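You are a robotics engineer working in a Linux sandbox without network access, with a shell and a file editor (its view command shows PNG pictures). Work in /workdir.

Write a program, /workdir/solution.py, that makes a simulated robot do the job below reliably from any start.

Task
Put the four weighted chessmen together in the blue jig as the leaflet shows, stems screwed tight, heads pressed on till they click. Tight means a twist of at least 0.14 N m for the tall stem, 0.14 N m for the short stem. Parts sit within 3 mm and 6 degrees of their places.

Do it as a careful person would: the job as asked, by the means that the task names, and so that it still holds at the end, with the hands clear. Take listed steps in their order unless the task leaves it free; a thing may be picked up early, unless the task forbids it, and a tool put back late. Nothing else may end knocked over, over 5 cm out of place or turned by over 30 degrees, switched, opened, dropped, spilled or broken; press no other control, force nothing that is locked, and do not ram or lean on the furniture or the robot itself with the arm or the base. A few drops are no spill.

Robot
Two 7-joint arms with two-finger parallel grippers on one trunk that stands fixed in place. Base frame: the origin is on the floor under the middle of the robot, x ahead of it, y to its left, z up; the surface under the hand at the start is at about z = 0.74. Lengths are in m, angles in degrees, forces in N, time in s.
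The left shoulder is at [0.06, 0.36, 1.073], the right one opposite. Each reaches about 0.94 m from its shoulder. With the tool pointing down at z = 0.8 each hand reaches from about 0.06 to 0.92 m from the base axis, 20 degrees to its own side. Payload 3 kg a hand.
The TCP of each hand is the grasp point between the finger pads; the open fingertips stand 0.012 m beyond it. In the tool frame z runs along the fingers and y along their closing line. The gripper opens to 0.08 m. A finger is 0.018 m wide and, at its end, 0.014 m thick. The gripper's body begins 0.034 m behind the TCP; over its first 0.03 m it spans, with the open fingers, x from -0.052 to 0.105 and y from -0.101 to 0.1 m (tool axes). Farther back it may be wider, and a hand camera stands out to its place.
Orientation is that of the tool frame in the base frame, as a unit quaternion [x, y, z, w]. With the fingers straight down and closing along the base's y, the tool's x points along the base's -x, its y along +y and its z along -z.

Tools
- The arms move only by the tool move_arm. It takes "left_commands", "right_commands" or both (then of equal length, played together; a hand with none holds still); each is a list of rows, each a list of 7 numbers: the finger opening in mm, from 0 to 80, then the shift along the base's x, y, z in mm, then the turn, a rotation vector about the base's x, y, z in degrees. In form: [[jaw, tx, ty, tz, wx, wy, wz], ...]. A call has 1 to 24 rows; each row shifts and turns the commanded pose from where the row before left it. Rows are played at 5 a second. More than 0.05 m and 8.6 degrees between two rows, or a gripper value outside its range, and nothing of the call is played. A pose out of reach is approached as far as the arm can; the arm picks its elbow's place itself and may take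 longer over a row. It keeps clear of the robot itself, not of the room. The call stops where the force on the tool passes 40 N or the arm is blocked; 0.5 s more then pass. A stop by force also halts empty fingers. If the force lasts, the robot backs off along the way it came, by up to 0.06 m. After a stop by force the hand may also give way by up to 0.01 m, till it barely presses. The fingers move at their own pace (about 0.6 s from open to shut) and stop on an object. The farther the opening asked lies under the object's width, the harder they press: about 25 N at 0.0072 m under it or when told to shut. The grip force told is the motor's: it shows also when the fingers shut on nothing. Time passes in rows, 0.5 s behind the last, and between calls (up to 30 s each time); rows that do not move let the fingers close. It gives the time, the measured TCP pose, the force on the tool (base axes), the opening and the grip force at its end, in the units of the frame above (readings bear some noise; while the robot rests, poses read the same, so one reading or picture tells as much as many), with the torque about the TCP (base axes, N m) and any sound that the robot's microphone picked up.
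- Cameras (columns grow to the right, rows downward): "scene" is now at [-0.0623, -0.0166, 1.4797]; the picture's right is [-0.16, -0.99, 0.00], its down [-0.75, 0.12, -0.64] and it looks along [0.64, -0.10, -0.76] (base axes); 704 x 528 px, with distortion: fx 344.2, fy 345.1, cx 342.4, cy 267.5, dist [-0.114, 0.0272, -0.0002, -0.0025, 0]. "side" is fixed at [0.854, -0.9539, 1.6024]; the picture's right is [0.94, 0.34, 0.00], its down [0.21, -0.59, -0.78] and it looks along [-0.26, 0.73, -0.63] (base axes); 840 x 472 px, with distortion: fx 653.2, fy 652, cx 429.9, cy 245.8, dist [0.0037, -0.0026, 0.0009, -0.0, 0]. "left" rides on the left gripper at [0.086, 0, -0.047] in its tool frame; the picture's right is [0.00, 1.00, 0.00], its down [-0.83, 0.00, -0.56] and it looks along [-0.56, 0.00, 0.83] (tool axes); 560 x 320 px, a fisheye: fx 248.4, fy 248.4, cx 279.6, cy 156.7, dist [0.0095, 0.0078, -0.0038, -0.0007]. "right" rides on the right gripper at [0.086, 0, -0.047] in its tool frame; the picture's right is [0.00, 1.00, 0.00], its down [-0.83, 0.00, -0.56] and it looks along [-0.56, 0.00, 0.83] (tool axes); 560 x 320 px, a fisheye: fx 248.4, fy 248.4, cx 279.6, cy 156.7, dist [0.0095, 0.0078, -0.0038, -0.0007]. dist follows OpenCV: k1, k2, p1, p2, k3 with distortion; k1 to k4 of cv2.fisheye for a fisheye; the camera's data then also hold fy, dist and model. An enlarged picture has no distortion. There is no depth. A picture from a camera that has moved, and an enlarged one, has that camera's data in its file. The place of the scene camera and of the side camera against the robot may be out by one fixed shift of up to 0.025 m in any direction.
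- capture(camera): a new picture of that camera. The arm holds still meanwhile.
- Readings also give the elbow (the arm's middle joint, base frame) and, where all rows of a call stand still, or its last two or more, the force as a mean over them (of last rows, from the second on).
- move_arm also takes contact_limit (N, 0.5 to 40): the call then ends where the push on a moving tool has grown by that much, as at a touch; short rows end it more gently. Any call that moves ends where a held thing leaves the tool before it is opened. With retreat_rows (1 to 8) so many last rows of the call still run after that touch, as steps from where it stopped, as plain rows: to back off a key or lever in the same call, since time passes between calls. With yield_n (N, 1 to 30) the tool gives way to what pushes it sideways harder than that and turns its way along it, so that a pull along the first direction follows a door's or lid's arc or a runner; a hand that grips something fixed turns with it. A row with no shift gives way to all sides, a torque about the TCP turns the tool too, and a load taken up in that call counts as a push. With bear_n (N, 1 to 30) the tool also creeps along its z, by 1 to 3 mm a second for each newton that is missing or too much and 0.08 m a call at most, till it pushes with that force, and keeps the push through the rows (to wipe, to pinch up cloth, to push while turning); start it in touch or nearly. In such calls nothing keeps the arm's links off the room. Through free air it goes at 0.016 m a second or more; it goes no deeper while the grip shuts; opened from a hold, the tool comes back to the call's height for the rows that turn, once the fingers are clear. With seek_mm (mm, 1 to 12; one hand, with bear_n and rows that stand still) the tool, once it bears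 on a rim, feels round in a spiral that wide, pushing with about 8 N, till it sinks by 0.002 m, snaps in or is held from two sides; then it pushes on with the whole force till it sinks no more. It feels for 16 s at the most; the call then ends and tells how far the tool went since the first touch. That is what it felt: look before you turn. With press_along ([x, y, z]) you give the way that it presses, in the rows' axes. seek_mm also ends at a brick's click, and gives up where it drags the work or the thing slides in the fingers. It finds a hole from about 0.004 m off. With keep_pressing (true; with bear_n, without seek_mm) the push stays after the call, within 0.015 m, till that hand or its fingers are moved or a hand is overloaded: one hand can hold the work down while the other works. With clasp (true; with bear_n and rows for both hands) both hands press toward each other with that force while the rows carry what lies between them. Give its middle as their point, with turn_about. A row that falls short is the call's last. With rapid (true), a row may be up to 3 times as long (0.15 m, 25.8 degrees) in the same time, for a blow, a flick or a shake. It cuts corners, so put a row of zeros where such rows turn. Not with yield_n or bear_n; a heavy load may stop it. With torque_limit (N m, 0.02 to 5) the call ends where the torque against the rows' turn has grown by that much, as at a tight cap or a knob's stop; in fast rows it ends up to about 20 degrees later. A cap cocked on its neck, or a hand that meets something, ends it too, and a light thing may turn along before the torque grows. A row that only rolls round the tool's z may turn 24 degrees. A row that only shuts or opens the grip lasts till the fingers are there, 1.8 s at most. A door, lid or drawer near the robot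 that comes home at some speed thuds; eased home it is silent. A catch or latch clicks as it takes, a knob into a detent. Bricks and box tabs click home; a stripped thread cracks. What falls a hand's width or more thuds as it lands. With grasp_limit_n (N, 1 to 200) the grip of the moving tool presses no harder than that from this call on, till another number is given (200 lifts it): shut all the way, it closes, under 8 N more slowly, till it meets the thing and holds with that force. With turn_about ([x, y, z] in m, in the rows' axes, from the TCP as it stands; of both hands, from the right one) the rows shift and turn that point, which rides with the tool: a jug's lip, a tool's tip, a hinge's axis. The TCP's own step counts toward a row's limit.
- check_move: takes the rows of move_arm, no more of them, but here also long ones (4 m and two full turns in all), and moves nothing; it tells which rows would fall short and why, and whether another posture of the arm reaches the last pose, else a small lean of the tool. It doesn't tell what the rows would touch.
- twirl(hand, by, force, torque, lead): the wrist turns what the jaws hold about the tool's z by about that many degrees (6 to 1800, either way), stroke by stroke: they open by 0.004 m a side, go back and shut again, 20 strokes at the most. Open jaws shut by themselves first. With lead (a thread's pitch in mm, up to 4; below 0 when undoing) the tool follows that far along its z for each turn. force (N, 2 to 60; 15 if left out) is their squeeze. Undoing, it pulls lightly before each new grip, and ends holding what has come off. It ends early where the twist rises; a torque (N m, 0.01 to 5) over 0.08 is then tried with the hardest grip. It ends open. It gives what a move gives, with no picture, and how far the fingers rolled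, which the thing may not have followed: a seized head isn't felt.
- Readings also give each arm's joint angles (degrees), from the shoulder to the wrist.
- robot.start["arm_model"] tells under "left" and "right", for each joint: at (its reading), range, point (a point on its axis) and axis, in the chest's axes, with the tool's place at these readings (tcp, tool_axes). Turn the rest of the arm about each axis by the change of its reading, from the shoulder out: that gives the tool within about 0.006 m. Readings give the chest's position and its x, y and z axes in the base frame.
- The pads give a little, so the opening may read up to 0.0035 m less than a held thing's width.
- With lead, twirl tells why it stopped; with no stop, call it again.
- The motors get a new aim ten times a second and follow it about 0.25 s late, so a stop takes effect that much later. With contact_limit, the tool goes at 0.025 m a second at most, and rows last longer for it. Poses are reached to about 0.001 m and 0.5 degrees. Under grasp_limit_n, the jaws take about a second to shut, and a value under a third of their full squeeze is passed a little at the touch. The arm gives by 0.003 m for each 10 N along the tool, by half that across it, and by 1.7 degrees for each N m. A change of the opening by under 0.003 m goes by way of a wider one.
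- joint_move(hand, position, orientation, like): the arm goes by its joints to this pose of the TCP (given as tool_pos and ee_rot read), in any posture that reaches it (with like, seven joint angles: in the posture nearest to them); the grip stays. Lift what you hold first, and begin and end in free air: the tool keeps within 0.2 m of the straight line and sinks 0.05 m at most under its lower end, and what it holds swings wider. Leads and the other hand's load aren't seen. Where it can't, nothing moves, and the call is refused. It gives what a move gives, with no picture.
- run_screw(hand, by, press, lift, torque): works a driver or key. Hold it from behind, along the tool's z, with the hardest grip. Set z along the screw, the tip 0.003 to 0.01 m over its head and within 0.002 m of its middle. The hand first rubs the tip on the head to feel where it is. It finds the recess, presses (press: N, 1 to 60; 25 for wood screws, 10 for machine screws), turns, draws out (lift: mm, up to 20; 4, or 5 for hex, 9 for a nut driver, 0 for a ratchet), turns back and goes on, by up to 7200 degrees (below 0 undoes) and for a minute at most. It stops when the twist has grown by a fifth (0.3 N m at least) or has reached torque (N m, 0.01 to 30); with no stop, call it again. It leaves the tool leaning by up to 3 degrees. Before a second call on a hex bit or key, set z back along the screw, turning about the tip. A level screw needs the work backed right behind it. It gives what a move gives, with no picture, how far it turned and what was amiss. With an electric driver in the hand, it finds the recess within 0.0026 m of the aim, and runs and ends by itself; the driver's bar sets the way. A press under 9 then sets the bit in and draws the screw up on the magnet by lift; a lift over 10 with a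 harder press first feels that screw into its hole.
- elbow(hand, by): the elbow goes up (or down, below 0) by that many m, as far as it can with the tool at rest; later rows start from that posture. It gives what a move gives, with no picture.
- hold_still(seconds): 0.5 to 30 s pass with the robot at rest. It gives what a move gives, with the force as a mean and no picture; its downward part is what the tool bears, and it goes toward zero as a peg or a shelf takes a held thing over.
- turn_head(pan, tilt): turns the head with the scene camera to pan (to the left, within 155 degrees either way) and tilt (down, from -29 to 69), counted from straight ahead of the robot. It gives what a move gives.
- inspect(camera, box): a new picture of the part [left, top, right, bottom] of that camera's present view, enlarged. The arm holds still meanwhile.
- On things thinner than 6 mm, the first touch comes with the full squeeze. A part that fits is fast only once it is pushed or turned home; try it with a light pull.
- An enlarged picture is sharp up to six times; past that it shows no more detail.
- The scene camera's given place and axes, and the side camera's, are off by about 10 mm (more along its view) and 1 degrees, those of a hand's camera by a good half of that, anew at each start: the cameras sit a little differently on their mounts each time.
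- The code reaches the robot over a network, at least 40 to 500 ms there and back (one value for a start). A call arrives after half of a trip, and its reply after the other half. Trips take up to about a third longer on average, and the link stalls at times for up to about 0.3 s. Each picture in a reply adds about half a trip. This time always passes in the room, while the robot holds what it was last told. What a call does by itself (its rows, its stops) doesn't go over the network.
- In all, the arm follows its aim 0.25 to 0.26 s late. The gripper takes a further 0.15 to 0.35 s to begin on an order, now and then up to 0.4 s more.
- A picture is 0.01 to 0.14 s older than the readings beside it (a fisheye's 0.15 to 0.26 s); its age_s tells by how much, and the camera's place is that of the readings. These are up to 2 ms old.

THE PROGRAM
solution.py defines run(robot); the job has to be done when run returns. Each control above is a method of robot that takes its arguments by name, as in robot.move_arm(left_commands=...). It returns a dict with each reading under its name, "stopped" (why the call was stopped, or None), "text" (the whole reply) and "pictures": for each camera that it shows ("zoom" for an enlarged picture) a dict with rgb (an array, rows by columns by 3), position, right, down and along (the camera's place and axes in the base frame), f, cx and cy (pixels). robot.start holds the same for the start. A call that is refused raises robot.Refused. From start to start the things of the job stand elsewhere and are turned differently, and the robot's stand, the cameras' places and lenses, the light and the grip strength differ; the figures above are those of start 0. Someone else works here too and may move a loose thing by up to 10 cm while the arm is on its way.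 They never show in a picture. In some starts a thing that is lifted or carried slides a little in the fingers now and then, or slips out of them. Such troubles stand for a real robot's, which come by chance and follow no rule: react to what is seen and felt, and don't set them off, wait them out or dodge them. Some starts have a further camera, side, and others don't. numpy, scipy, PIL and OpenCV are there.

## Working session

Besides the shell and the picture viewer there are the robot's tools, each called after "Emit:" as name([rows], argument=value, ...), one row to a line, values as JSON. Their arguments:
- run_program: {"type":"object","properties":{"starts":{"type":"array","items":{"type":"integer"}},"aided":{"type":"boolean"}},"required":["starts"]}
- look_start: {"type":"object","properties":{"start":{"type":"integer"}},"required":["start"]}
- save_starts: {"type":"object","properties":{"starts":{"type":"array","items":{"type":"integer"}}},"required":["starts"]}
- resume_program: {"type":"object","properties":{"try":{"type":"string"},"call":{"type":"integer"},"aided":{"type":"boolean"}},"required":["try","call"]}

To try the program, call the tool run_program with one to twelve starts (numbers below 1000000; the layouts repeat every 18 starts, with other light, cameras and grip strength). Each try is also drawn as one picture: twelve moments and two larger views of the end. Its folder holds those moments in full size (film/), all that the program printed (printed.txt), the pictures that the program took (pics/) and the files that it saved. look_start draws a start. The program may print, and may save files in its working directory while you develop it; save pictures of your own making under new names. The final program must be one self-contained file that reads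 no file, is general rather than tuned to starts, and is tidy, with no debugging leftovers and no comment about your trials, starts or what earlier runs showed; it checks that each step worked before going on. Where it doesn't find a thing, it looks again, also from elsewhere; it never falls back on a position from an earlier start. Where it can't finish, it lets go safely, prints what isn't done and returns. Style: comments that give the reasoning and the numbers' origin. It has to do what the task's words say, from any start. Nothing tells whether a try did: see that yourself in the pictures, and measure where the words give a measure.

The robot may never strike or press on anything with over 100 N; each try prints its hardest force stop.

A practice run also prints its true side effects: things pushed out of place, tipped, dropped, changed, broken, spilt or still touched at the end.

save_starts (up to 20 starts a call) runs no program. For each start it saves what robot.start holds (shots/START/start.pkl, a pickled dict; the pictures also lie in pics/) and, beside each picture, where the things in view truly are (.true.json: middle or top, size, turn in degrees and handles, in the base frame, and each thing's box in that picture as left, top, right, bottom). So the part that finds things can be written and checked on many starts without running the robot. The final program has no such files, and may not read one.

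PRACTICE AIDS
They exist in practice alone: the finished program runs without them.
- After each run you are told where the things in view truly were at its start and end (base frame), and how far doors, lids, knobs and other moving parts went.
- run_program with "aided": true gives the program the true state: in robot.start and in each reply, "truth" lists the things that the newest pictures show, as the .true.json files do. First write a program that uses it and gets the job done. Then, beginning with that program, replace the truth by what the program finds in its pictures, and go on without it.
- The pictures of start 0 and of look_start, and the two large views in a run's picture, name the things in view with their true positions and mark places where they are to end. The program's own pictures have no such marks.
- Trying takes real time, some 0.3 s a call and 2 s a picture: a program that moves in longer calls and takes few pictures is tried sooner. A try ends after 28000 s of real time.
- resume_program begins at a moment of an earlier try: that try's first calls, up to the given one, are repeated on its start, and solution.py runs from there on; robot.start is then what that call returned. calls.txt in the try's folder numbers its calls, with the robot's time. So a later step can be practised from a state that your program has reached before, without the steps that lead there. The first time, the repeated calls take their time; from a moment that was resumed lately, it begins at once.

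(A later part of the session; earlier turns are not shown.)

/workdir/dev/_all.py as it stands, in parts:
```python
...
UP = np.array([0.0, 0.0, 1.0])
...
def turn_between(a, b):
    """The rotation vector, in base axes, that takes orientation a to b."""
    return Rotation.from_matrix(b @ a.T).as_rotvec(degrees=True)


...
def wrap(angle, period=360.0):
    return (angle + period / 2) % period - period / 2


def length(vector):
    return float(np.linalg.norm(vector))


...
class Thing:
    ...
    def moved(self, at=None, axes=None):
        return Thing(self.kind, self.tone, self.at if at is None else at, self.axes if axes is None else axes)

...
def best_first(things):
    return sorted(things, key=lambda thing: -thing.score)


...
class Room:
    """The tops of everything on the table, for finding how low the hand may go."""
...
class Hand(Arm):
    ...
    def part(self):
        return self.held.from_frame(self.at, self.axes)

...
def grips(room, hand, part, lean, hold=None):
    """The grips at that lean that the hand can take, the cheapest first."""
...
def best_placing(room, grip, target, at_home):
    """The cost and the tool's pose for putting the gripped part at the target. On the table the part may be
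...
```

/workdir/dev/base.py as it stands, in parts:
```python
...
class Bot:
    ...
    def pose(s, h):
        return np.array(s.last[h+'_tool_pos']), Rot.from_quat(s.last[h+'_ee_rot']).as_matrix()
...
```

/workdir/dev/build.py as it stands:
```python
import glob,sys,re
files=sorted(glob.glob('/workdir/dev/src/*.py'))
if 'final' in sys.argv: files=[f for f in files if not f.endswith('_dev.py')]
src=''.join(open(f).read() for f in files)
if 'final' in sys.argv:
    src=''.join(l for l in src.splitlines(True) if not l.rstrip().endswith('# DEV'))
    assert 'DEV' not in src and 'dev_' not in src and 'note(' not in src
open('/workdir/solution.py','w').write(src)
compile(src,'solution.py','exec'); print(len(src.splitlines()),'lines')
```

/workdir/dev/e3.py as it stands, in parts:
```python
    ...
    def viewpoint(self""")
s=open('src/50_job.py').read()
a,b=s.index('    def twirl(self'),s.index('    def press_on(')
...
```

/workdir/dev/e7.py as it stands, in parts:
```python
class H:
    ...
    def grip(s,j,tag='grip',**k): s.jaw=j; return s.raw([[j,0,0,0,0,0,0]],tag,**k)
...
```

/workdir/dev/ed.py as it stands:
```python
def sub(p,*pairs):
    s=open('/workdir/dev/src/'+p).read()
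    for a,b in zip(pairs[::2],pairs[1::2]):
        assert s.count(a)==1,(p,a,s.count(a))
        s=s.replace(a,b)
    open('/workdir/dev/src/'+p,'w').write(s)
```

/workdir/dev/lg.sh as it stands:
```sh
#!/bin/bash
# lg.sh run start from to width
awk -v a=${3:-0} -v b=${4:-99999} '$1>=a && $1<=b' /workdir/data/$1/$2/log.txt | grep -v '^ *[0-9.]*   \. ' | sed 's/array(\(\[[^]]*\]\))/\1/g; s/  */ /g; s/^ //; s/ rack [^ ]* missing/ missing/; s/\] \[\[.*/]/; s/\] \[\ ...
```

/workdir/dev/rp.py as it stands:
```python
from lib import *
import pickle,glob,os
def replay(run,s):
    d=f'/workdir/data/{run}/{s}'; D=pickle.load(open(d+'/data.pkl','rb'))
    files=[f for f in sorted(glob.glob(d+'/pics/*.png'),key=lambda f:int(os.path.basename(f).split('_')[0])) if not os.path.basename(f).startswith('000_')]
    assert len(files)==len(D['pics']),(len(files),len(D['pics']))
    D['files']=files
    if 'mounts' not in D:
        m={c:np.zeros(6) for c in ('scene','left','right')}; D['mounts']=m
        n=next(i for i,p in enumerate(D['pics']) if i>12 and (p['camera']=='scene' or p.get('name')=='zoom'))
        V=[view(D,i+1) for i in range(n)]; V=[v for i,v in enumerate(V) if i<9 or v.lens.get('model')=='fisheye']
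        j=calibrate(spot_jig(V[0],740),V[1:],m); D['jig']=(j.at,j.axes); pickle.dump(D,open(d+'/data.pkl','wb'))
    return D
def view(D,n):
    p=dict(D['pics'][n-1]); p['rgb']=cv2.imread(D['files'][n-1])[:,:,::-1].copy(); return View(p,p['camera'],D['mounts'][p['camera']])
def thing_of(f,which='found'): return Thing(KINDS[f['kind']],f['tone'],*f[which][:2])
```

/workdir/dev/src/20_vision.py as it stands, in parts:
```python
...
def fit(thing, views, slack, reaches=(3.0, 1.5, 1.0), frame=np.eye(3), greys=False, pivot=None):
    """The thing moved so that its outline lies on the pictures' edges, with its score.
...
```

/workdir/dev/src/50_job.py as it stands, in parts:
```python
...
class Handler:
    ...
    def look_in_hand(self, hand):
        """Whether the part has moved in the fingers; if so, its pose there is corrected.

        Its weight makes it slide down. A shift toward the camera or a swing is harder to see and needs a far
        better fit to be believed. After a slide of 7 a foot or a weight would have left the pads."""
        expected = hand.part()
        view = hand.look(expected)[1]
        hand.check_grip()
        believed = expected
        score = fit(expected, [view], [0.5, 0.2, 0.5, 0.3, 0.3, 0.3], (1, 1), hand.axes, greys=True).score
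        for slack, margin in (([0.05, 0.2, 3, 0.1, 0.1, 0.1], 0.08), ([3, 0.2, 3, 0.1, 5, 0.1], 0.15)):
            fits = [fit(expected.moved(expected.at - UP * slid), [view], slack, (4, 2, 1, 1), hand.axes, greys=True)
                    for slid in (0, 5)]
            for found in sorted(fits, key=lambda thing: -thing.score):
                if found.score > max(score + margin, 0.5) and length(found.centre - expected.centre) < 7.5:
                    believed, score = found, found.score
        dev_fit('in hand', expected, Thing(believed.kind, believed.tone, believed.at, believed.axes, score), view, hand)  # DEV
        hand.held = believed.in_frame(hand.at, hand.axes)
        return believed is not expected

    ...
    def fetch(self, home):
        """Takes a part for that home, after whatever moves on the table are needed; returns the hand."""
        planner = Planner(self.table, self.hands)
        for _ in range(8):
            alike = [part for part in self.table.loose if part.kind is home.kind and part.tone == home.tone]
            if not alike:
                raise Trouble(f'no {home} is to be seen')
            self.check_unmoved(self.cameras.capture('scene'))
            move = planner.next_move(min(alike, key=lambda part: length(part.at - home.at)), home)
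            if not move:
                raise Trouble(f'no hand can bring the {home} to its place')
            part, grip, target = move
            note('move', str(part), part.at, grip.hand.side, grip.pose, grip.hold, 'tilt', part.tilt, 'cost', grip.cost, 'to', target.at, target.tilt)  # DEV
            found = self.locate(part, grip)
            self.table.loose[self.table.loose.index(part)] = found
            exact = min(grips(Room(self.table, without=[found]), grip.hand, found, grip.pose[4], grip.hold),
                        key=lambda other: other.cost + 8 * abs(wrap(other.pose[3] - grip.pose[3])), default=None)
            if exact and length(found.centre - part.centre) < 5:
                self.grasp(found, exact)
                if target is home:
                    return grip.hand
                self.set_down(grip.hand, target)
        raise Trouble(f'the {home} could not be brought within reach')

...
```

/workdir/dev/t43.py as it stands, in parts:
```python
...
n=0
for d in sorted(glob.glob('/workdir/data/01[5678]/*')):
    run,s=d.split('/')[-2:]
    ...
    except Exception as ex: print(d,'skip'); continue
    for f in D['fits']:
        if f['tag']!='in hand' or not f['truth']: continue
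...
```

```bash
cd /workdir/dev; sed -i "s/for f in D\['fits'\]:/for f in D.get('fits',[]):/; s/01\[5678\]/01[678]/" t43.py; OMP_NUM_THREADS=1 python3 t43.py | sed 's/  */ /g'
```

```text
017 3 49 white small foot true [ 0.2 -0.7 6.1] tilt 1 0 | [ 0. -0.3 5. ] 0 0.80 | [-0. -0.3 5. ] 0 0.81 |
017 3 525 steel large weight true [ 2.8 0.4 -0.1] tilt 176 0 | [ 0. 0.1 -1.7] 0 0.62 | [-0. 0.1 -1.7] 0 0.62 |
017 7 94 black small foot true [0.5 0.5 1.1] tilt 0 0 | [-2.9 0.8 1.2] 1 0.86 | [0. 0. 0.] 0 0.45 |
017 7 134 white small foot true [0.2 0.4 0.7] tilt 0 0 | [-1.7 0.9 0.7] 1 0.78 | [0. 0. 0.] 0 0.42 |
017 9 92 white small foot true [ 1.5 -0. 1.1] tilt 0 0 | [-1.2 1. 0.9] 1 0.79 | [0. 0. 0.] 0 0.60 |
017 9 207 black large foot true [ 2. -0.1 4.3] tilt 3 0 | [0. 0.4 3.2] 0 0.70 | [0. 0.4 3.2] 0 0.70 |
018 109 42 black small foot true [ 0.4 -0.8 0.1] tilt 0 0 | [-1.2 -0.9 0.8] 1 0.86 | [0. 0. 0.] 0 0.57 |
018 110 46 black small foot true [ 0.7 -0.3 1.1] tilt 0 0 | [-1. 0.9 1. ] 1 0.79 | [-0. 0.7 0.2] 2 0.65 |
018 110 114 white short stem true [1. 0.7 0.5] tilt 0 0 | [-0. 0.9 0.6] 0 0.50 | [-0.1 0.9 0.7] 2 0.54 |
018 112 41 black small foot true [2.1 0.6 0.8] tilt 0 0 | [0. 0.9 0.8] 0 0.76 | [0. 0.9 0.8] 0 0.75 |
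018 113 41 black small foot true [ 1.5 -0.7 1.8] tilt 0 0 | [-1.8 0.9 2.2] 1 0.78 | [-0.1 0.6 0. ] 4 0.64 |
018 113 69 steel small weight true [ 0.2 -0. 0.8] tilt 0 0 | [-3.7 -0.1 0.8] 0 0.88 | [0. 0. 0.] 0 0.68 |
018 113 76 steel small weight true [ 0.9 -0.4 1.8] tilt 0 0 | [-3. -0.2 1.4] 0 0.81 | [0. 0. 0.] 0 0.65 |
018 113 118 white tall stem true [ 0.3 -0.2 5.5] tilt 1 0 | [0. 0.7 4.5] 0 0.57 | [0. 0.7 4.5] 0 0.56 |
018 113 311 white tall stem true [-0.3 -0.2 -3.4] tilt 44 9 | [0. 0. 0.] 9 0.12 | [0. 0. 0.] 9 0.12 |
018 120 79 steel small weight true [0.6 0.2 1.2] tilt 0 0 | [-3.5 -0.1 1.2] 0 0.88 | [0. 0. 0.] 0 0.68 |
018 120 93 steel large weight true [-0.2 0.2 0. ] tilt 0 0 | [-0. -0. -2.3] 0 0.66 | [-0. -0. -2.3] 0 0.66 |
018 124 234 white large foot true [0.2 0.4 4.9] tilt 1 0 | [0. 0. 0.] 0 0.42 | [0. 0. 0.] 0 0.42 |
018 124 236 white large foot true [ 0.4 -0. 4.5] tilt 0 0 | [-1. 0.3 4.3] 0 0.91 | [-0. 0.1 3.7] 0 0.74 |
018 124 273 black short stem true [-0.8 0.3 3.1] tilt 0 0 | [-0. 0.7 2.6] 0 0.73 | [-0.1 0.7 2.6] 0 0.73 |
018 124 287 black tall stem true [ 0. -0. 6.4] tilt 0 0 | [-0. 0.9 6.7] 0 0.78 | [-0.1 0.9 6.7] 0 0.80 |
018 124 338 black queen head true [-0.1 0.5 0.2] tilt 1 0 | [ 0. 0.6 -0.1] 0 0.54 | [ 0. 0.6 -0.1] 0 0.56 |
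018 124 347 white king head true [ 0. 0.2 -1. ] tilt 1 0 | [-0. 0.4 -1.5] 0 0.59 | [-0. 0.4 -1.5] 0 0.59 |
018 125 42 black small foot true [ 0.3 -0.4 1.4] tilt 0 0 | [ 0.3 0.4 -1.8] 3 0.60 | [-0. 0.5 -1.4] 3 0.59 |
018 125 44 black small foot true [ 0.5 -0.2 3.1] tilt 3 1 | [-4.6 0.3 1.7] 3 0.63 | [0. 0. 0.] 1 0.38 |
018 125 115 steel large weight true [ 1.6 0.2 -0.3] tilt 0 0 | [-0. 0. -1.7] 0 0.62 | [-0. 0. -1.7] 0 0.63 |
228
```

```bash
cd /workdir/dev; python3 - <<'EOF'
from ed import sub
sub('50_job.py','''        Its weight makes it slide down. A shift toward the camera or a swing is harder to see and needs a far
        better fit to be believed. After a slide of 7 a foot or a weight would have left the pads."""
''','''        Its weight makes it slide down or swing about the pads; one picture can't tell a swing under 5 degrees.
        After a slide of 7 a foot or a weight would have left the pads."""
''','''        for slack, margin in (([0.05, 0.2, 3, 0.1, 0.1, 0.1], 0.08), ([3, 0.2, 3, 0.1, 5, 0.1], 0.15)):
            fits = [fit(expected.moved(expected.at - UP * slid), [view], slack, (4, 2, 1, 1), hand.axes, greys=True)
                    for slid in (0, 5)]
            for found in sorted(fits, key=lambda thing: -thing.score):
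                if found.score > max(score + margin, 0.5) and length(found.centre - expected.centre) < 7.5:
                    believed, score = found, found.score
''','''        for swung, margin in ((0, 0.08), (5, 0.15)):
            fits = [fit(expected.moved(expected.at - UP * slid), [view], [0.05, 0.2, 3, 0.1, swung + 0.1, 0.1],
                        (4, 2, 1, 1), hand.axes, greys=True, pivot=hand.at + 3 * hand.axes[:, 2]) for slid in (0, 5)]
            for found in best_first(fits):
                if (found.score > max(score + margin, 0.5) and length(found.centre - expected.centre) < 7.5
                        and length(turn_between(expected.axes, found.axes)) >= swung):
                    believed, score = found, found.score
''','''            exact = min(grips(Room(self.table, without=[found]), grip.hand, found, grip.pose[4], grip.hold),
                        key=lambda other: other.cost + 8 * abs(wrap(other.pose[3] - grip.pose[3])), default=None)
            if exact and length(found.centre - part.centre) < 5:
''','''            room = Room(self.table, without=[found])
            similar = sorted(grips(room, grip.hand, found, grip.pose[4], grip.hold),
                             key=lambda other: other.cost + 8 * abs(wrap(other.pose[3] - grip.pose[3])))
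            exact = next((other for other in similar[:4]
                          if best_placing(room, other, target, target is home)[1] is not None), None)
            if exact and length(found.centre - part.centre) < 5:
''')
EOF
python3 build.py; cat mock.py | head -60
```

```text
2087 lines
from lib import *
import _all,pickle,time
TB=pickle.load(open('/workdir/data/tables.pkl','rb'))
def table_of(s):
    d=TB[s]; W=Table(Thing(JIG,'blue',*d['jig'])); W.rack=Thing(RACK,'steel',*d['rack']); W.built_over=d['built']; W.furniture=d['furn']
    W.loose=[Thing(KINDS[k],t,a,x) for k,t,a,x in d['loose']]; return W
class Mock:
    def __init__(s,start):
        s.start=start; s.state={k:v for k,v in start.items() if k.startswith(('left_','right_'))}; s.t=0; s.arms={h:Arm(s,h) for h in ('left','right')}; s.bad=0
    def put(s,h,at,axes):
        s.state[h+'_tool_pos']=at/1000; s.state[h+'_ee_rot']=Rotation.from_matrix(axes).as_quat()
        q=s.arms[h].posture(np.r_[at,yaw_of(axes),lean_of(axes[2])],bend=28,spare_roll=0)
        if q is None: s.bad+=1; print('   unreachable',h,at,yaw_of(axes),lean_of(axes[2]))
        else: s.state[h+'_joint angles']=q
    def reply(s): return dict(s.state,stopped=None,text='',time_s=s.t)
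    def move_arm(s,left_commands=None,right_commands=None,**k):
        h='left' if left_commands else 'right'; at=np.array(s.state[h+'_tool_pos'])*1000; axes=Rotation.from_quat(s.state[h+'_ee_rot']).as_matrix()
        for r in left_commands or right_commands:
            assert length(r[1:4])<=50 and (length(r[4:])<=8.6 or length(r[4:6])<1e-6),r
            at=at+r[1:4]; axes=turn(r[4:])@axes; s.t+=0.2
        s.t+=0.8; s.state[h+'_opening']=(r[0] or s.width)/1000; s.put(h,at,axes); return s.reply()
    def joint_move(s,hand,position,orientation,like): s.put(hand,np.array(position)*1000,Rotation.from_quat(orientation).as_matrix()); s.t+=3; return s.reply()
    def hold_still(s,seconds): s.t+=seconds; return s.reply()
class MJ(Job):
    def check_unmoved(s,*a): pass
    def look_in_hand(s,h): return False
    def locate(s,part,grip):
        hand=grip.hand; s.look_at(part,grip)
        if hand.at[2]-grip.pose[2]>105 and s.verbose: print('    high look',part,(hand.at[2]-grip.pose[2]).round())
        return s.table.grounded(part)
    def grasp(s,part,grip):
        s.robot.width=grip.width-1; super().grasp(part,grip)
    def set_down(s,hand,target):
        super().set_down(hand,target); p=s.table.loose[-1]; grip=hand.grip; s.relays+=1
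        if s.verbose: print('  relay',p,hand.side,grip.pose,'cost',round(grip.cost),'->',hand.pose,p.at,round(p.tilt))
Hand.look=lambda s,t=None:(None,None)
def job_of(s,verbose=True):
    R=Mock(pickle.load(open(f'/workdir/shots/{s}/start.pkl','rb'))); J=MJ(R); J.table=table_of(s); J.cameras.capture=lambda c:None; J.use(None); J.verbose=verbose; J.relays=0
    return J
def one(J,name,stage):
    home=J.table.home(name,stage)
    h=J.fetch(home); g=h.grip; pose=J.carry(h,home,True); h.descend(pose); h.let_go(g.opening)
    h.go_to_height(h.at[2]+30); m=h.middle_yaw(home.at)
    for spin in (0,90,180): J.look_at(home,Grip(h,home,m+wrap(np.clip(pose[3]-m,-120,120)+spin,270),0))
    J.table.seated[name].append(home)
    return h.side[0]+str(round(g.cost))
def go(s):
    J=job_of(s); t=time.process_time(); print('start',s); costs=[]
    for stage in range(4):
        for name in CHESSMEN:
            try: costs.append(one(J,name,stage))
            except Trouble as e: print('  TROUBLE',name,stage,e); J.table.seated[name].append(J.table.home(name,stage)); [setattr(h,'held',None) for h in J.hands]
    print('  ',' '.join(costs),'sim',round(J.robot.t),'cpu',round(time.process_time()-t),flush=True)
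if __name__=='__main__':
    for s in (map(int,sys.argv[1:]) if sys.argv[1:] else STARTS): go(s)
```

```bash
cd /workdir/dev; python3 - <<'EOF'
from ed import sub
sub('50_job.py','''            exact = next((other for other in similar[:4]
                          if best_placing(room, other, target, target is home)[1] is not None), None)
''','''            exact = next((way for way in similar if best_placing(room, way, target, target is home)[0] < math.inf), None)
''')
EOF
python3 build.py; awk 'length>120' src/*.py | grep -v DEV | head -3; time OMP_NUM_THREADS=1 python3 mock.py 2>&1 | grep -v "relay\|high look" | cut -c1-150
```

```text
2086 lines
    extra = [l[:150] for l in r.get('text', '').split('\n') if l and not l.startswith(('left_', 'right_', 'time_s', 'chest', 'head pan', 'right joints', 'left joints', 'stops so'))]
    note('  .', arm.side[0], arm.pose, 'F', arm.force, 'Tz', round(float(arm.torque[2]), 2), 'o', round(arm.opening, 1), 'q', arm.joints[[2, 3, 6]].round(), extra or '')
    true = '' if t is None else ('true-found', np.array(t['centre']) * 1000 - mid(found), 'yaw', round(float(wrap(t['yaw'] - found.yaw, found.kind.period or 360))), 'tilt', t['tilt'])
Still running in the background as job /tmp/bash_jobs.1000/a337eaa959e1 (pid 9494).
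```

```bash
cat /tmp/bash_jobs.1000/a337eaa959e1/stdout | tail -40; ps aux | grep mock | head -3
```

```text
2086 lines
    extra = [l[:150] for l in r.get('text', '').split('\n') if l and not l.startswith(('left_', 'right_', 'time_s', 'chest', 'head pan', 'right joints', 'left joints', 'stops so'))]
    note('  .', arm.side[0], arm.pose, 'F', arm.force, 'Tz', round(float(arm.torque[2]), 2), 'o', round(arm.opening, 1), 'q', arm.joints[[2, 3, 6]].round(), extra or '')
    true = '' if t is None else ('true-found', np.array(t['centre']) * 1000 - mid(found), 'yaw', round(float(wrap(t['yaw'] - found.yaw, found.kind.period or 360))), 'tilt', t['tilt'])
agent     9678  0.0  0.0   4320  2644 ?        S    03:33   0:00 grep mock
```

```bash
cd /workdir; tail -n +5 /tmp/bash_jobs.1000/a337eaa959e1/stdout; cat /tmp/bash_jobs.1000/a337eaa959e1/stderr; cat dev/keep.sh; df -h /workdir | tail -1; rm -rf dev/src_v5; cp -r dev/src dev/src_v5
```

```text
start 0
   r0 l8 l0 l0 r0 r58 l0 l0 r0 r0 r0 r0 r50 r0 r33 l0 sim 522 cpu 79
start 1
   r0 r35 l0 l0 r0 r0 r50 l0 r0 r0 r0 r0 r0 r0 r0 l10 sim 614 cpu 84
start 2
   r0 l0 l0 l0 r49 r63 l0 l0 r0 r0 r4 r0 r34 r0 r0 r10 sim 569 cpu 104
start 3
   r0 l0 l0 l0 l0 l113 l0 l0 r0 r0 r0 r0 r0 r0 r29 r0 sim 533 cpu 100
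start 6
   unreachable left [480.5 143.9 805.3] -15.000003658100844 16.00360149525693
   l51 l0 l0 l0 l0 l0 l0 l0 r0 r0 r0 l0 l0 l0 l0 l8 sim 534 cpu 107
start 8
   r0 l22 l0 l0 r0 r15 l0 r0 r14 r0 r0 r0 r0 r50 r0 r0 sim 519 cpu 85
start 10
   l15 l0 l0 l0 l151 l0 l457 r30 r0 r0 r0 r0 l0 l0 l0 l0 sim 519 cpu 71
start 11
   r150 l0 l0 l21 l0 l0 l0 l0 r0 r0 r0 r0 r0 r0 r0 l56 sim 503 cpu 73
start 12
   l9 l0 l0 l0 l0 l0 l0 l0 r11 r26 r0 l24 l0 l0 r0 l0 sim 591 cpu 121
start 15
   r0 r0 l0 l0 r0 l0 l0 l0 r0 r0 r0 r0 r0 r0 l0 l0 sim 619 cpu 129
start 16
   r0 r0 l0 l0 r0 r64 r0 r0 r0 r0 r0 r0 r0 r14 l0 l0 sim 545 cpu 134
start 17
   l400 l0 l0 l0 l193 l0 l0 l61 r0 r0 r0 r0 r0 r0 l0 l0 sim 514 cpu 76

real	19m26.470s
user	19m25.413s
sys	0m0.245s
#!/bin/bash
# copies a batch's logs and pictures out of runs/
for d in /workdir/runs/$1_start*; do s=${d##*start}; mkdir -p /workdir/data/$1/$s; cp -r $d/log.txt $d/data.pkl $d/pics $d/printed.txt /workdir/data/$1/$s/ 2>/dev/null; done
/dev/vda        252G   12G   70G  15% /
```

Emit:
run_program(starts=[198,201,204,205,206,207,209,211], aided=true)

```text
start 198: the program ran to its end; ended at 1652 s after 1128 calls; force stops 0; side effects: none; picture: runs/026_start198/film.png
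truly, at the start (base frame, m): large foot middle [0.477, 0.1, 0.757], turned 38.0 degrees; large steel weight middle [0.625, 0.199, 0.745], turned -172.0 degrees; large foot middle [0.692, 0.275, 0.757], turned 27.0 degrees; large steel weight middle [0.697, 0.173, 0.745], turned 80.0 degrees; small foot middle [0.784, 0.235, 0.757], turned -167.0 degrees; small steel weight middle [0.595, 0.141, 0.745], turned -55.0 degrees; small foot middle [0.466, 0.226, 0.757], turned -72.0 degrees; small steel weight middle [0.765, -0.211, 0.745], turned 21.0 degrees; tall stem middle [0.554, -0.399, 0.78], turned -5.0 degrees; king head middle [0.647, 0.096, 0.763], turned 158.0 degrees; tall stem middle [0.511, -0.102, 0.78], turned -32.0 degrees; queen head middle [0.774, -0.087, 0.756], turned 155.0 degrees; short stem middle [0.501, -0.233, 0.77], turned -164.0 degrees; bishop head middle [0.509, -0.02, 0.756], turned -118.0 degrees; short stem middle [0.736, -0.322, 0.77], turned 158.0 degrees; rook head middle [0.666, -0.201, 0.754], turned -84.0 degrees
truly, at the end (base frame, m): large foot middle [0.594, 0.064, 0.765], turned 30.0 degrees; large steel weight middle [0.595, 0.064, 0.767], turned -173.0 degrees; large foot middle [0.594, -0.011, 0.765], turned 29.0 degrees; large steel weight middle [0.594, -0.011, 0.767], turned 79.0 degrees; small foot middle [0.594, -0.088, 0.765], turned 152.0 degrees; small steel weight middle [0.594, -0.088, 0.767], turned -98.0 degrees; small foot middle [0.594, -0.164, 0.765], turned -91.0 degrees; small steel weight middle [0.594, -0.164, 0.767], turned 5.0 degrees; tall stem middle [0.594, 0.064, 0.802], turned -59.0 degrees; king head middle [0.594, 0.064, 0.857], turned 90.0 degrees; tall stem middle [0.594, -0.012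, 0.802], turned -88.0 degrees; queen head middle [0.594, -0.012, 0.85], turned 136.0 degrees; short stem middle [0.594, -0.088, 0.792], turned 144.0 degrees; bishop head middle [0.594, -0.088, 0.83], turned -90.0 degrees; short stem middle [0.594, -0.164, 0.792], turned 104.0 degrees; rook head middle [0.594, -0.164, 0.828], turned -90.0 degrees
Trying again: the right hand was stopped: stopped in row 10 (right hand): the held thing left the tool; the commanded pose is now the measured one.
Trying again: the fingers did not find the white small foot.
All four chessmen stand finished in the jig. The stems took a twist of (N m): rook 0.29, bishop 0.28, queen 0.27, king 0.34.

start 201: the program ran to its end; ended at 2013 s after 1091 calls; force stops 0; side effects: none; picture: runs/026_start201/film.png
truly, at the start (base frame, m): large foot middle [0.696, 0.3, 0.757], turned 48.0 degrees; large steel weight middle [0.388, 0.085, 0.745], turned -126.0 degrees; large foot middle [0.531, 0.269, 0.757], turned 22.0 degrees; large steel weight middle [0.843, 0.155, 0.745], turned 126.0 degrees; small foot middle [0.731, 0.209, 0.757], turned -56.0 degrees; small steel weight middle [0.848, 0.36, 0.745], turned 10.0 degrees; small foot middle [0.452, 0.073, 0.757], turned 74.0 degrees; small steel weight middle [0.509, 0.18, 0.745], turned -83.0 degrees; tall stem middle [0.424, -0.392, 0.78], turned -146.0 degrees; king head middle [0.611, -0.262, 0.763], turned -86.0 degrees; tall stem middle [0.455, -0.027, 0.78], turned 92.0 degrees; queen head middle [0.625, 0.147, 0.756], turned -61.0 degrees; short stem middle [0.443, -0.107, 0.77], turned -44.0 degrees; bishop head middle [0.513, 0.064, 0.756], turned -32.0 degrees; short stem middle [0.601, -0.321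, 0.77], turned -77.0 degrees; rook head middle [0.649, -0.085, 0.754], turned -16.0 degrees
truly, at the end (base frame, m): large foot middle [0.594, 0.064, 0.765], turned 29.0 degrees; large steel weight middle [0.594, -0.012, 0.767], turned -125.0 degrees; large foot middle [0.594, -0.012, 0.765], turned 29.0 degrees; large steel weight middle [0.594, 0.064, 0.767], turned 125.0 degrees; small foot middle [0.594, -0.088, 0.765], turned 28.0 degrees; small steel weight middle [0.594, -0.087, 0.767], turned -36.0 degrees; small foot middle [0.594, -0.164, 0.765], turned 89.0 degrees; small steel weight middle [0.595, -0.164, 0.767], turned -84.0 degrees; tall stem middle [0.594, 0.064, 0.802], turned 159.0 degrees; king head middle [0.594, 0.064, 0.857], turned -88.0 degrees; tall stem middle [0.594, -0.012, 0.802], turned 38.0 degrees; queen head middle [0.594, -0.012, 0.85], turned -44.0 degrees; short stem middle [0.594, -0.088, 0.792], turned -99.0 degrees; bishop head middle [0.594, -0.088, 0.83], turned -89.0 degrees; short stem middle [0.594, -0.164, 0.792], turned -131.0 degrees; rook head middle [0.594, -0.164, 0.828], turned 0.0 degrees
Trying again: the white large foot is not where it was seen.
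All four chessmen stand finished in the jig. The stems took a twist of (N m): rook 0.23, bishop 0.27, queen 0.23, king 0.23.

start 204: the program ran to its end; ended at 1529 s after 1007 calls; force stops 0; side effects: none; picture: runs/026_start204/film.png
truly, at the start (base frame, m): large foot middle [0.482, 0.405, 0.757], turned 141.0 degrees; large steel weight middle [0.738, 0.201, 0.745], turned -113.0 degrees; large foot middle [0.598, 0.323, 0.757], turned -133.0 degrees; large steel weight middle [0.468, 0.202, 0.745], turned 154.0 degrees; small foot middle [0.692, 0.379, 0.757], turned -111.0 degrees; small steel weight middle [0.765, 0.455, 0.745], turned -51.0 degrees; small foot middle [0.832, 0.456, 0.757], turned 10.0 degrees; small steel weight middle [0.522, 0.153, 0.745], turned -57.0 degrees; tall stem middle [0.496, 0.006, 0.78], turned -2.0 degrees; king head middle [0.5, -0.227, 0.763], turned -138.0 degrees; tall stem middle [0.712, -0.205, 0.78], turned 177.0 degrees; queen head middle [0.581, 0.172, 0.756], turned 162.0 degrees; short stem middle [0.507, -0.283, 0.77], turned -87.0 degrees; bishop head middle [0.707, 0.103, 0.756], turned -89.0 degrees; short stem middle [0.708, -0.104, 0.77], turned 167.0 degrees; rook head middle [0.56, -0.148, 0.754], turned 82.0 degrees
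truly, at the end (base frame, m): large foot middle [0.644, 0.164, 0.765], turned 149.0 degrees; large steel weight middle [0.644, 0.088, 0.767], turned -116.0 degrees; large foot middle [0.644, 0.088, 0.765], turned -151.0 degrees; large steel weight middle [0.644, 0.164, 0.767], turned 154.0 degrees; small foot middle [0.644, 0.012, 0.765], turned -92.0 degrees; small steel weight middle [0.644, 0.012, 0.767], turned -52.0 degrees; small foot middle [0.644, -0.064, 0.765], turned 29.0 degrees; small steel weight middle [0.645, -0.064, 0.767], turned -56.0 degrees; tall stem middle [0.644, 0.164, 0.802], turned -57.0 degrees; king head middle [0.644, 0.164, 0.857], turned -90.0 degrees; tall stem middle [0.644, 0.088, 0.802], turned 122.0 degrees; queen head middle [0.644, 0.088, 0.85], turned 178.0 degrees; short stem middle [0.644, 0.012, 0.792], turned -145.0 degrees; bishop head middle [0.644, 0.012, 0.83], turned -91.0 degrees; short stem middle [0.644, -0.064, 0.792], turned 112.0 degrees; rook head middle [0.644, -0.064, 0.828], turned 89.0 degrees
Trying again: the black small foot is not where it was seen.
All four chessmen stand finished in the jig. The stems took a twist of (N m): rook 0.22, bishop 0.24, queen 0.32, king 0.26.

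start 205: the program ran to its end; ended at 1573 s after 1036 calls; force stops 0; side effects: none; picture: runs/026_start205/film.png
truly, at the start (base frame, m): large foot middle [0.568, 0.464, 0.757], turned 47.0 degrees; large steel weight middle [0.527, 0.31, 0.745], turned 143.0 degrees; large foot middle [0.693, 0.21, 0.757], turned 44.0 degrees; large steel weight middle [0.583, 0.289, 0.745], turned -58.0 degrees; small foot middle [0.432, 0.026, 0.757], turned -171.0 degrees; small steel weight middle [0.662, 0.384, 0.745], turned -68.0 degrees; small foot middle [0.752, 0.323, 0.757], turned 158.0 degrees; small steel weight middle [0.459, 0.242, 0.745], turned -10.0 degrees; tall stem middle [0.635, -0.35, 0.78], turned 27.0 degrees; king head middle [0.756, -0.157, 0.763], turned 110.0 degrees; tall stem middle [0.465, -0.226, 0.78], turned -102.0 degrees; queen head middle [0.715, 0.14, 0.756], turned 81.0 degrees; short stem middle [0.479, -0.095, 0.77], turned -26.0 degrees; bishop head middle [0.529, 0.051, 0.756], turned -33.0 degrees; short stem middle [0.832, -0.288, 0.77], turned 128.0 degrees; rook head middle [0.786, 0.142, 0.754], turned 44.0 degrees
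truly, at the end (base frame, m): large foot middle [0.594, 0.114, 0.765], turned 31.0 degrees; large steel weight middle [0.595, 0.114, 0.767], turned 142.0 degrees; large foot middle [0.594, 0.038, 0.765], turned 30.0 degrees; large steel weight middle [0.595, 0.038, 0.767], turned -58.0 degrees; small foot middle [0.594, -0.038, 0.765], turned -152.0 degrees; small steel weight middle [0.594, -0.038, 0.767], turned -68.0 degrees; small foot middle [0.595, -0.114, 0.765], turned 150.0 degrees; small steel weight middle [0.594, -0.113, 0.767], turned -10.0 degrees; tall stem middle [0.594, 0.114, 0.802], turned -26.0 degrees; king head middle [0.594, 0.114, 0.857], turned 90.0 degrees; tall stem middle [0.594, 0.038, 0.802], turned -156.0 degrees; queen head middle [0.594, 0.038, 0.85], turned 90.0 degrees; short stem middle [0.594, -0.038, 0.792], turned -82.0 degrees; bishop head middle [0.594, -0.038, 0.83], turned -91.0 degrees; short stem middle [0.595, -0.114, 0.792], turned 75.0 degrees; rook head middle [0.594, -0.114, 0.828], turned -1.0 degrees
Trying again: the left hand was stopped: stopped in row 10 (left hand): the force on the tool changed by as much as was asked; the commanded pose now lies on the row's line, as far along as the tool got.
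All four chessmen stand finished in the jig. The stems took a twist of (N m): rook 0.23, bishop 0.23, queen 0.23, king 0.31.

start 206: the program ran to its end; ended at 1894 s after 1030 calls; force stops 0; side effects: none; picture: runs/026_start206/film.png
truly, at the start (base frame, m): large foot middle [0.692, 0.09, 0.757], turned -35.0 degrees; large steel weight middle [0.614, 0.209, 0.745], turned 172.0 degrees; large foot middle [0.473, -0.092, 0.757], turned -157.0 degrees; large steel weight middle [0.603, -0.338, 0.745], turned -160.0 degrees; small foot middle [0.775, 0.127, 0.757], turned 128.0 degrees; small steel weight middle [0.435, 0.116, 0.745], turned -156.0 degrees; small foot middle [0.484, -0.013, 0.757], turned -91.0 degrees; small steel weight middle [0.495, 0.243, 0.745], turned -153.0 degrees; tall stem middle [0.721, -0.395, 0.78], turned -22.0 degrees; king head middle [0.749, -0.221, 0.763], turned -5.0 degrees; tall stem middle [0.414, -0.386, 0.78], turned 100.0 degrees; queen head middle [0.814, -0.077, 0.756], turned -44.0 degrees; short stem middle [0.533, -0.519, 0.77], turned 180.0 degrees; bishop head middle [0.725, -0.111, 0.764], turned -75.0 degrees; short stem middle [0.789, -0.277, 0.77], turned -158.0 degrees; rook head middle [0.509, -0.157, 0.754], turned -107.0 degrees
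truly, at the end (base frame, m): large foot middle [0.594, 0.014, 0.765], turned -31.0 degrees; large steel weight middle [0.594, -0.062, 0.767], turned 171.0 degrees; large foot middle [0.594, -0.062, 0.765], turned -151.0 degrees; large steel weight middle [0.594, 0.014, 0.767], turned -164.0 degrees; small foot middle [0.594, -0.138, 0.765], turned 88.0 degrees; small steel weight middle [0.594, -0.214, 0.767], turned -156.0 degrees; small foot middle [0.594, -0.214, 0.765], turned -91.0 degrees; small steel weight middle [0.594, -0.138, 0.767], turned -164.0 degrees; tall stem middle [0.594, 0.014, 0.802], turned -79.0 degrees; king head middle [0.594, 0.014, 0.857], turned -91.0 degrees; tall stem middle [0.594, -0.062, 0.802], turned 45.0 degrees; queen head middle [0.594, -0.062, 0.85], turned -44.0 degrees; short stem middle [0.594, -0.138, 0.792], turned 122.0 degrees; bishop head middle [0.594, -0.138, 0.83], turned -88.0 degrees; short stem middle [0.594, -0.214, 0.792], turned 134.0 degrees; rook head middle [0.594, -0.214, 0.828], turned -90.0 degrees
All four chessmen stand finished in the jig. The stems took a twist of (N m): rook 0.26, bishop 0.22, queen 0.28, king 0.24.

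start 207: the program ran to its end; ended at 1485 s after 965 calls; force stops 0; side effects: none; picture: runs/026_start207/film.png
truly, at the start (base frame, m): large foot middle [0.811, 0.27, 0.757], turned 135.0 degrees; large steel weight middle [0.583, 0.223, 0.745], turned 142.0 degrees; large foot middle [0.401, 0.008, 0.757], turned 41.0 degrees; large steel weight middle [0.578, 0.165, 0.745], turned 160.0 degrees; small foot middle [0.67, 0.39, 0.757], turned 106.0 degrees; small steel weight middle [0.388, 0.198, 0.745], turned 21.0 degrees; small foot middle [0.462, 0.26, 0.757], turned 19.0 degrees; small steel weight middle [0.693, 0.171, 0.745], turned -169.0 degrees; tall stem middle [0.691, -0.228, 0.78], turned 86.0 degrees; king head middle [0.748, 0.149, 0.763], turned -48.0 degrees; tall stem middle [0.643, -0.29, 0.78], turned 64.0 degrees; queen head middle [0.431, -0.181, 0.756], turned 78.0 degrees; short stem middle [0.765, -0.122, 0.77], turned 71.0 degrees; bishop head middle [0.515, -0.072, 0.756], turned -6.0 degrees; short stem middle [0.658, -0.349, 0.77], turned -170.0 degrees; rook head middle [0.66, 0.001, 0.754], turned 175.0 degrees
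truly, at the end (base frame, m): large foot middle [0.594, 0.064, 0.765], turned 148.0 degrees; large steel weight middle [0.594, 0.064, 0.767], turned 135.0 degrees; large foot middle [0.594, -0.012, 0.765], turned 29.0 degrees; large steel weight middle [0.594, -0.012, 0.767], turned 158.0 degrees; small foot middle [0.594, -0.088, 0.765], turned 88.0 degrees; small steel weight middle [0.594, -0.088, 0.767], turned 21.0 degrees; small foot middle [0.594, -0.164, 0.765], turned 29.0 degrees; small steel weight middle [0.595, -0.165, 0.767], turned 177.0 degrees; tall stem middle [0.594, 0.064, 0.802], turned 24.0 degrees; king head middle [0.594, 0.064, 0.857], turned -89.0 degrees; tall stem middle [0.594, -0.012, 0.802], turned 9.0 degrees; queen head middle [0.594, -0.012, 0.85], turned 90.0 degrees; short stem middle [0.594, -0.088, 0.792], turned 106.0 degrees; bishop head middle [0.594, -0.088, 0.83], turned -92.0 degrees; short stem middle [0.594, -0.164, 0.792], turned 136.0 degrees; rook head middle [0.594, -0.164, 0.828], turned -180.0 degrees
Trying again: the fingers did not find the steel large weight.
All four chessmen stand finished in the jig. The stems took a twist of (N m): rook 0.37, bishop 0.23, queen 0.24, king 0.26.

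start 209: the program ran to its end; ended at 1497 s after 909 calls; force stops 0; side effects: none; picture: runs/026_start209/film.png
truly, at the start (base frame, m): large foot middle [0.8, 0.487, 0.757], turned 5.0 degrees; large steel weight middle [0.697, 0.267, 0.745], turned -180.0 degrees; large foot middle [0.682, 0.396, 0.757], turned -82.0 degrees; large steel weight middle [0.571, 0.342, 0.745], turned 149.0 degrees; small foot middle [0.5, 0.368, 0.757], turned 41.0 degrees; small steel weight middle [0.743, 0.333, 0.745], turned -136.0 degrees; small foot middle [0.495, 0.081, 0.757], turned -77.0 degrees; small steel weight middle [0.682, 0.206, 0.745], turned 160.0 degrees; tall stem middle [0.783, -0.285, 0.78], turned -68.0 degrees; king head middle [0.762, 0.149, 0.763], turned -75.0 degrees; tall stem middle [0.64, -0.376, 0.78], turned 114.0 degrees; queen head middle [0.489, -0.256, 0.756], turned -167.0 degrees; short stem middle [0.5, 0.014, 0.77], turned 15.0 degrees; bishop head middle [0.495, -0.156, 0.756], turned 104.0 degrees; short stem middle [0.636, -0.162, 0.77], turned -169.0 degrees; rook head middle [0.472, 0.169, 0.754], turned 97.0 degrees
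truly, at the end (base frame, m): large foot middle [0.594, 0.164, 0.765], turned -88.0 degrees; large steel weight middle [0.594, 0.089, 0.767], turned 179.0 degrees; large foot middle [0.594, 0.088, 0.765], turned -91.0 degrees; large steel weight middle [0.593, 0.165, 0.767], turned 151.0 degrees; small foot middle [0.594, 0.012, 0.765], turned 32.0 degrees; small steel weight middle [0.594, 0.012, 0.767], turned -133.0 degrees; small foot middle [0.594, -0.064, 0.765], turned -91.0 degrees; small steel weight middle [0.595, -0.064, 0.767], turned 161.0 degrees; tall stem middle [0.594, 0.164, 0.802], turned -119.0 degrees; king head middle [0.594, 0.164, 0.857], turned -90.0 degrees; tall stem middle [0.594, 0.088, 0.802], turned 59.0 degrees; queen head middle [0.594, 0.088, 0.85], turned -134.0 degrees; short stem middle [0.594, 0.012, 0.792], turned -37.0 degrees; bishop head middle [0.594, 0.012, 0.83], turned -90.0 degrees; short stem middle [0.594, -0.064, 0.792], turned 136.0 degrees; rook head middle [0.594, -0.064, 0.828], turned 90.0 degrees
All four chessmen stand finished in the jig. The stems took a twist of (N m): rook 0.28, bishop 0.23, queen 0.25, king 0.32.

start 211: the program ran to its end; ended at 1294 s after 825 calls; force stops 0; side effects: none; picture: runs/026_start211/film.png
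truly, at the start (base frame, m): large foot middle [0.509, 0.327, 0.757], turned 83.0 degrees; large steel weight middle [0.696, 0.126, 0.745], turned 154.0 degrees; large foot middle [0.737, 0.384, 0.757], turned -121.0 degrees; large steel weight middle [0.412, 0.265, 0.745], turned 153.0 degrees; small foot middle [0.761, 0.19, 0.757], turned -171.0 degrees; small steel weight middle [0.467, 0.164, 0.745], turned 128.0 degrees; small foot middle [0.623, 0.208, 0.757], turned 69.0 degrees; small steel weight middle [0.693, 0.305, 0.745], turned -137.0 degrees; tall stem middle [0.472, -0.144, 0.78], turned 177.0 degrees; king head middle [0.505, -0.005, 0.763], turned -175.0 degrees; tall stem middle [0.444, -0.286, 0.78], turned -2.0 degrees; queen head middle [0.477, -0.065, 0.756], turned -56.0 degrees; short stem middle [0.728, -0.276, 0.77], turned -167.0 degrees; bishop head middle [0.401, 0.154, 0.756], turned -163.0 degrees; short stem middle [0.566, -0.321, 0.77], turned 3.0 degrees; rook head middle [0.518, -0.209, 0.754], turned -167.0 degrees
truly, at the end (base frame, m): large foot middle [0.594, 0.064, 0.765], turned 88.0 degrees; large steel weight middle [0.594, -0.011, 0.767], turned 148.0 degrees; large foot middle [0.594, -0.012, 0.765], turned -151.0 degrees; large steel weight middle [0.594, 0.064, 0.767], turned 151.0 degrees; small foot middle [0.594, -0.088, 0.765], turned -148.0 degrees; small steel weight middle [0.594, -0.164, 0.767], turned 126.0 degrees; small foot middle [0.594, -0.164, 0.765], turned 28.0 degrees; small steel weight middle [0.594, -0.088, 0.767], turned -135.0 degrees; tall stem middle [0.594, 0.064, 0.802], turned 122.0 degrees; king head middle [0.594, 0.064, 0.857], turned -89.0 degrees; tall stem middle [0.594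, -0.012, 0.802], turned -55.0 degrees; queen head middle [0.594, -0.012, 0.85], turned -45.0 degrees; short stem middle [0.594, -0.088, 0.792], turned 141.0 degrees; bishop head middle [0.594, -0.088, 0.83], turned -91.0 degrees; short stem middle [0.594, -0.164, 0.792], turned -52.0 degrees; rook head middle [0.594, -0.164, 0.828], turned 180.0 degrees
All four chessmen stand finished in the jig. The stems took a twist of (N m): rook 0.25, bishop 0.28, queen 0.20, king 0.26.
```

```bash
cd /workdir; dev/keep.sh 026; grep -h "caught?" data/026/*/log.txt | awk '{printf "%s ", $3}'; echo; grep -n TROUBLE data/026/*/log.txt | cut -c1-150; grep -h " jig \[" data/026/*/log.txt | cut -c1-50; t=$(grep TROUBLE data/026/205/log.txt | awk '{print int($1)}' | head -1); awk -v a=$((t-22)) -v b=$((t+6)) '$1>=a && $1<=b' data/026/205/log.txt | sed 's/array(\(\[[^]]*\]\))/\1/g; s/  */ /g' | cut -c1-170; dev/lg.sh 026 205 $t $((t+140)) 170
```

```text
0.2 -0.5 0.1 0.2 -0.2 0.7 0.7 0.1 0.0 0.0 -0.9 -0.2 0.2 -0.7 -1.0 -0.2 -0.2 -0.6 -0.5 -0.6 -0.6 0.1 -0.3 0.6 -0.2 0.6 -0.1 0.4 -0.9 0.4 0.2 -0.4 
data/026/198/log.txt:97: 181.6 TROUBLE ('rook', 0) the right hand was stopped: stopped in row 10 (right hand): the held thing left the tool; the comma
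data/026/198/log.txt:190: 330.4 TROUBLE ('bishop', 0) the fingers did not find the white small foot
data/026/201/log.txt:202: 426.6 TROUBLE ('king', 0) the white large foot is not where it was seen
data/026/204/log.txt:78: 159.0 TROUBLE ('rook', 0) the black small foot is not where it was seen
data/026/205/log.txt:83: 174.9 TROUBLE ('rook', 0) the left hand was stopped: stopped in row 10 (left hand): the force on the tool changed by as much 
data/026/207/log.txt:358: 518.9 TROUBLE ('king', 1) the fingers did not find the steel large weight
 127.6 jig [594.6 -49.3 740.9] 90.08 0.89 {'left':
 170.1 jig [594.4 -49.8 740.6] 90.09 0.88 {'left':
 121.7 jig [644.6  49.7 741. ] 90.02 0.91 {'left':
 131.4 jig [595.    0.8 741.2] 90.16 0.92 {'left':
 170.3 jig [593.6 -81.5 741. ] 89.84 0.41 {'left':
 170.3 jig [ 593.5 -100.2  740.8] 89.84 0.93 {'lef
 132.3 jig [594.3 -50.1 740.5] 90.04 0.93 {'left':
 142.5 jig [593.6  50.9 740.9] 90.09 0.93 {'left':
 131.5 jig [593.7 -49.9 740.7] 89.87 0.92 {'left':
 159.4 . r [495.5 -98.7 920.2 30.6 14.9] F [-2. 0.7 -1.1] Tz -0.01 o 79.9 q [ 35. 146. 6.] 
 160.3 . r [496.2 -99.5 999.5 30.6 0.1] F [-0.3 -0.4 -1. ] Tz 0.0 o 79.9 q [ 37. 132. -1.] 
 163.0 . r [ 381. -479.7 1129.7 0.1 0.1] F [-0.1 -0.3 -0.6] Tz -0.01 o 79.9 q [ -0. 146. -20.] 
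 167.4 . l [752.1 326.4 836.3 -23.7 0.1] F [-0.9 -0.6 0.4] Tz 0.0 o 54.9 q [ 9. 92. -16.] 
 168.5 . l [752. 326.4 836.1 -23.7 0.1] F [ 0.2 -0.2 0.8] Tz -0.01 o 54.9 q [ 9. 92. -16.] 
 168.5 locate black small foot pic 40 score 0.84 moved [ 0.7 -0.8 -0.1] [0. 0. 1.5] true-found [-1.5 -0.3 -1.2] yaw 0 tilt 0
 171.2 . l [753.6 322.2 810.3 -22. -0. ] F [-0.5 0.2 -0.8] Tz -0.02 o 54.9 q [ 8. 91. -14.] 
 172.0 . l [753.7 323.1 810.4 -22. -0. ] F [-0.6 0.4 0. ] Tz 0.01 o 54.9 q [ 8. 91. -14.] 
 174.9 . l [754. 321.5 766.2 -22. 0. ] F [-0.2 -0.2 1.5] Tz 0.01 o 54.9 q [ 8. 89. -14.] ["stopped in row 10 (left hand): the force on the tool changed by as much as was 
 174.9 TROUBLE ('rook', 0) the left hand was stopped: stopped in row 10 (left hand): the force on the tool changed by as much as was asked; the commanded pose now lies on
 175.9 . l [754. 321.5 766.2 -22. 0. ] F [ 0.5 -0.4 0.9] Tz 0.0 o 54.9 q [ 8. 89. -14.] 
 176.7 . l [754. 321.6 766.2 -22. 0. ] F [0.3 0.2 0.9] Tz 0.04 o 54.9 q [ 8. 89. -14.] 
 179.1 . l [753.2 322.5 929.5 -22. 0. ] F [ 0. -0.2 -0.4] Tz 0.02 o 54.9 q [ 9. 91. -15.] 
 179.9 . l [753.3 322.3 929.5 -22.1 0. ] F [ 0.5 -0.6 -0.3] Tz 0.01 o 54.9 q [ 9. 91. -15.] 
174.9 TROUBLE ('rook', 0) the left hand was stopped: stopped in row 10 (left hand): the force on the tool changed by as much as was asked; the commanded pose now lies on 
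228.6 stock 16 weakest [] missing []
228.6 move black small foot [730.5 276.3 741.3] left [730.5 276.3 760.5 210.1 0. ] None tilt 0.1 cost 47.76 to [ 595.3 -113.2 749.2] 0.0
260.3 locate black small foot pic 62 score 0.79 moved [-0.9 -1.3 -0. ] [ 0. -0. 1.] true-found [ 0.4 0. -1.2] yaw 0 tilt 0
275.1 gripped black small foot width 40.0 opening 39.0
283.6 in hand black small foot pic 64 score 0.76 moved [0. 0. 0.] [0. 0. 0.] true-found [-0.6 -0.6 -0.4] yaw 1 tilt 0
287.8 touched at 4.2 [0. 1.6]
293.3 sought to -0.4 [-1.3 0. ]
297.8 at home black small foot pic 66 score 0.56 moved [-1. 0.1 -0. ] [-0. -0. 0.] true-found [-0.4 0.1 -1.2] yaw 0 tilt 0
297.8 move white small foot [433.3 26.2 741.3] left [433.3 26.2 760.5 249.2 0. ] None tilt 0.07 cost 0.0 to [595.1 -37.2 749.2] 0.0
303.1 locate white small foot pic 69 score 0.96 moved [-1. -0.5 -0. ] [ 0.1 -0. 0.3] true-found [-0.4 0.3 -1.2] yaw 0 tilt 0
311.8 gripped white small foot width 40.0 opening 39.2
```

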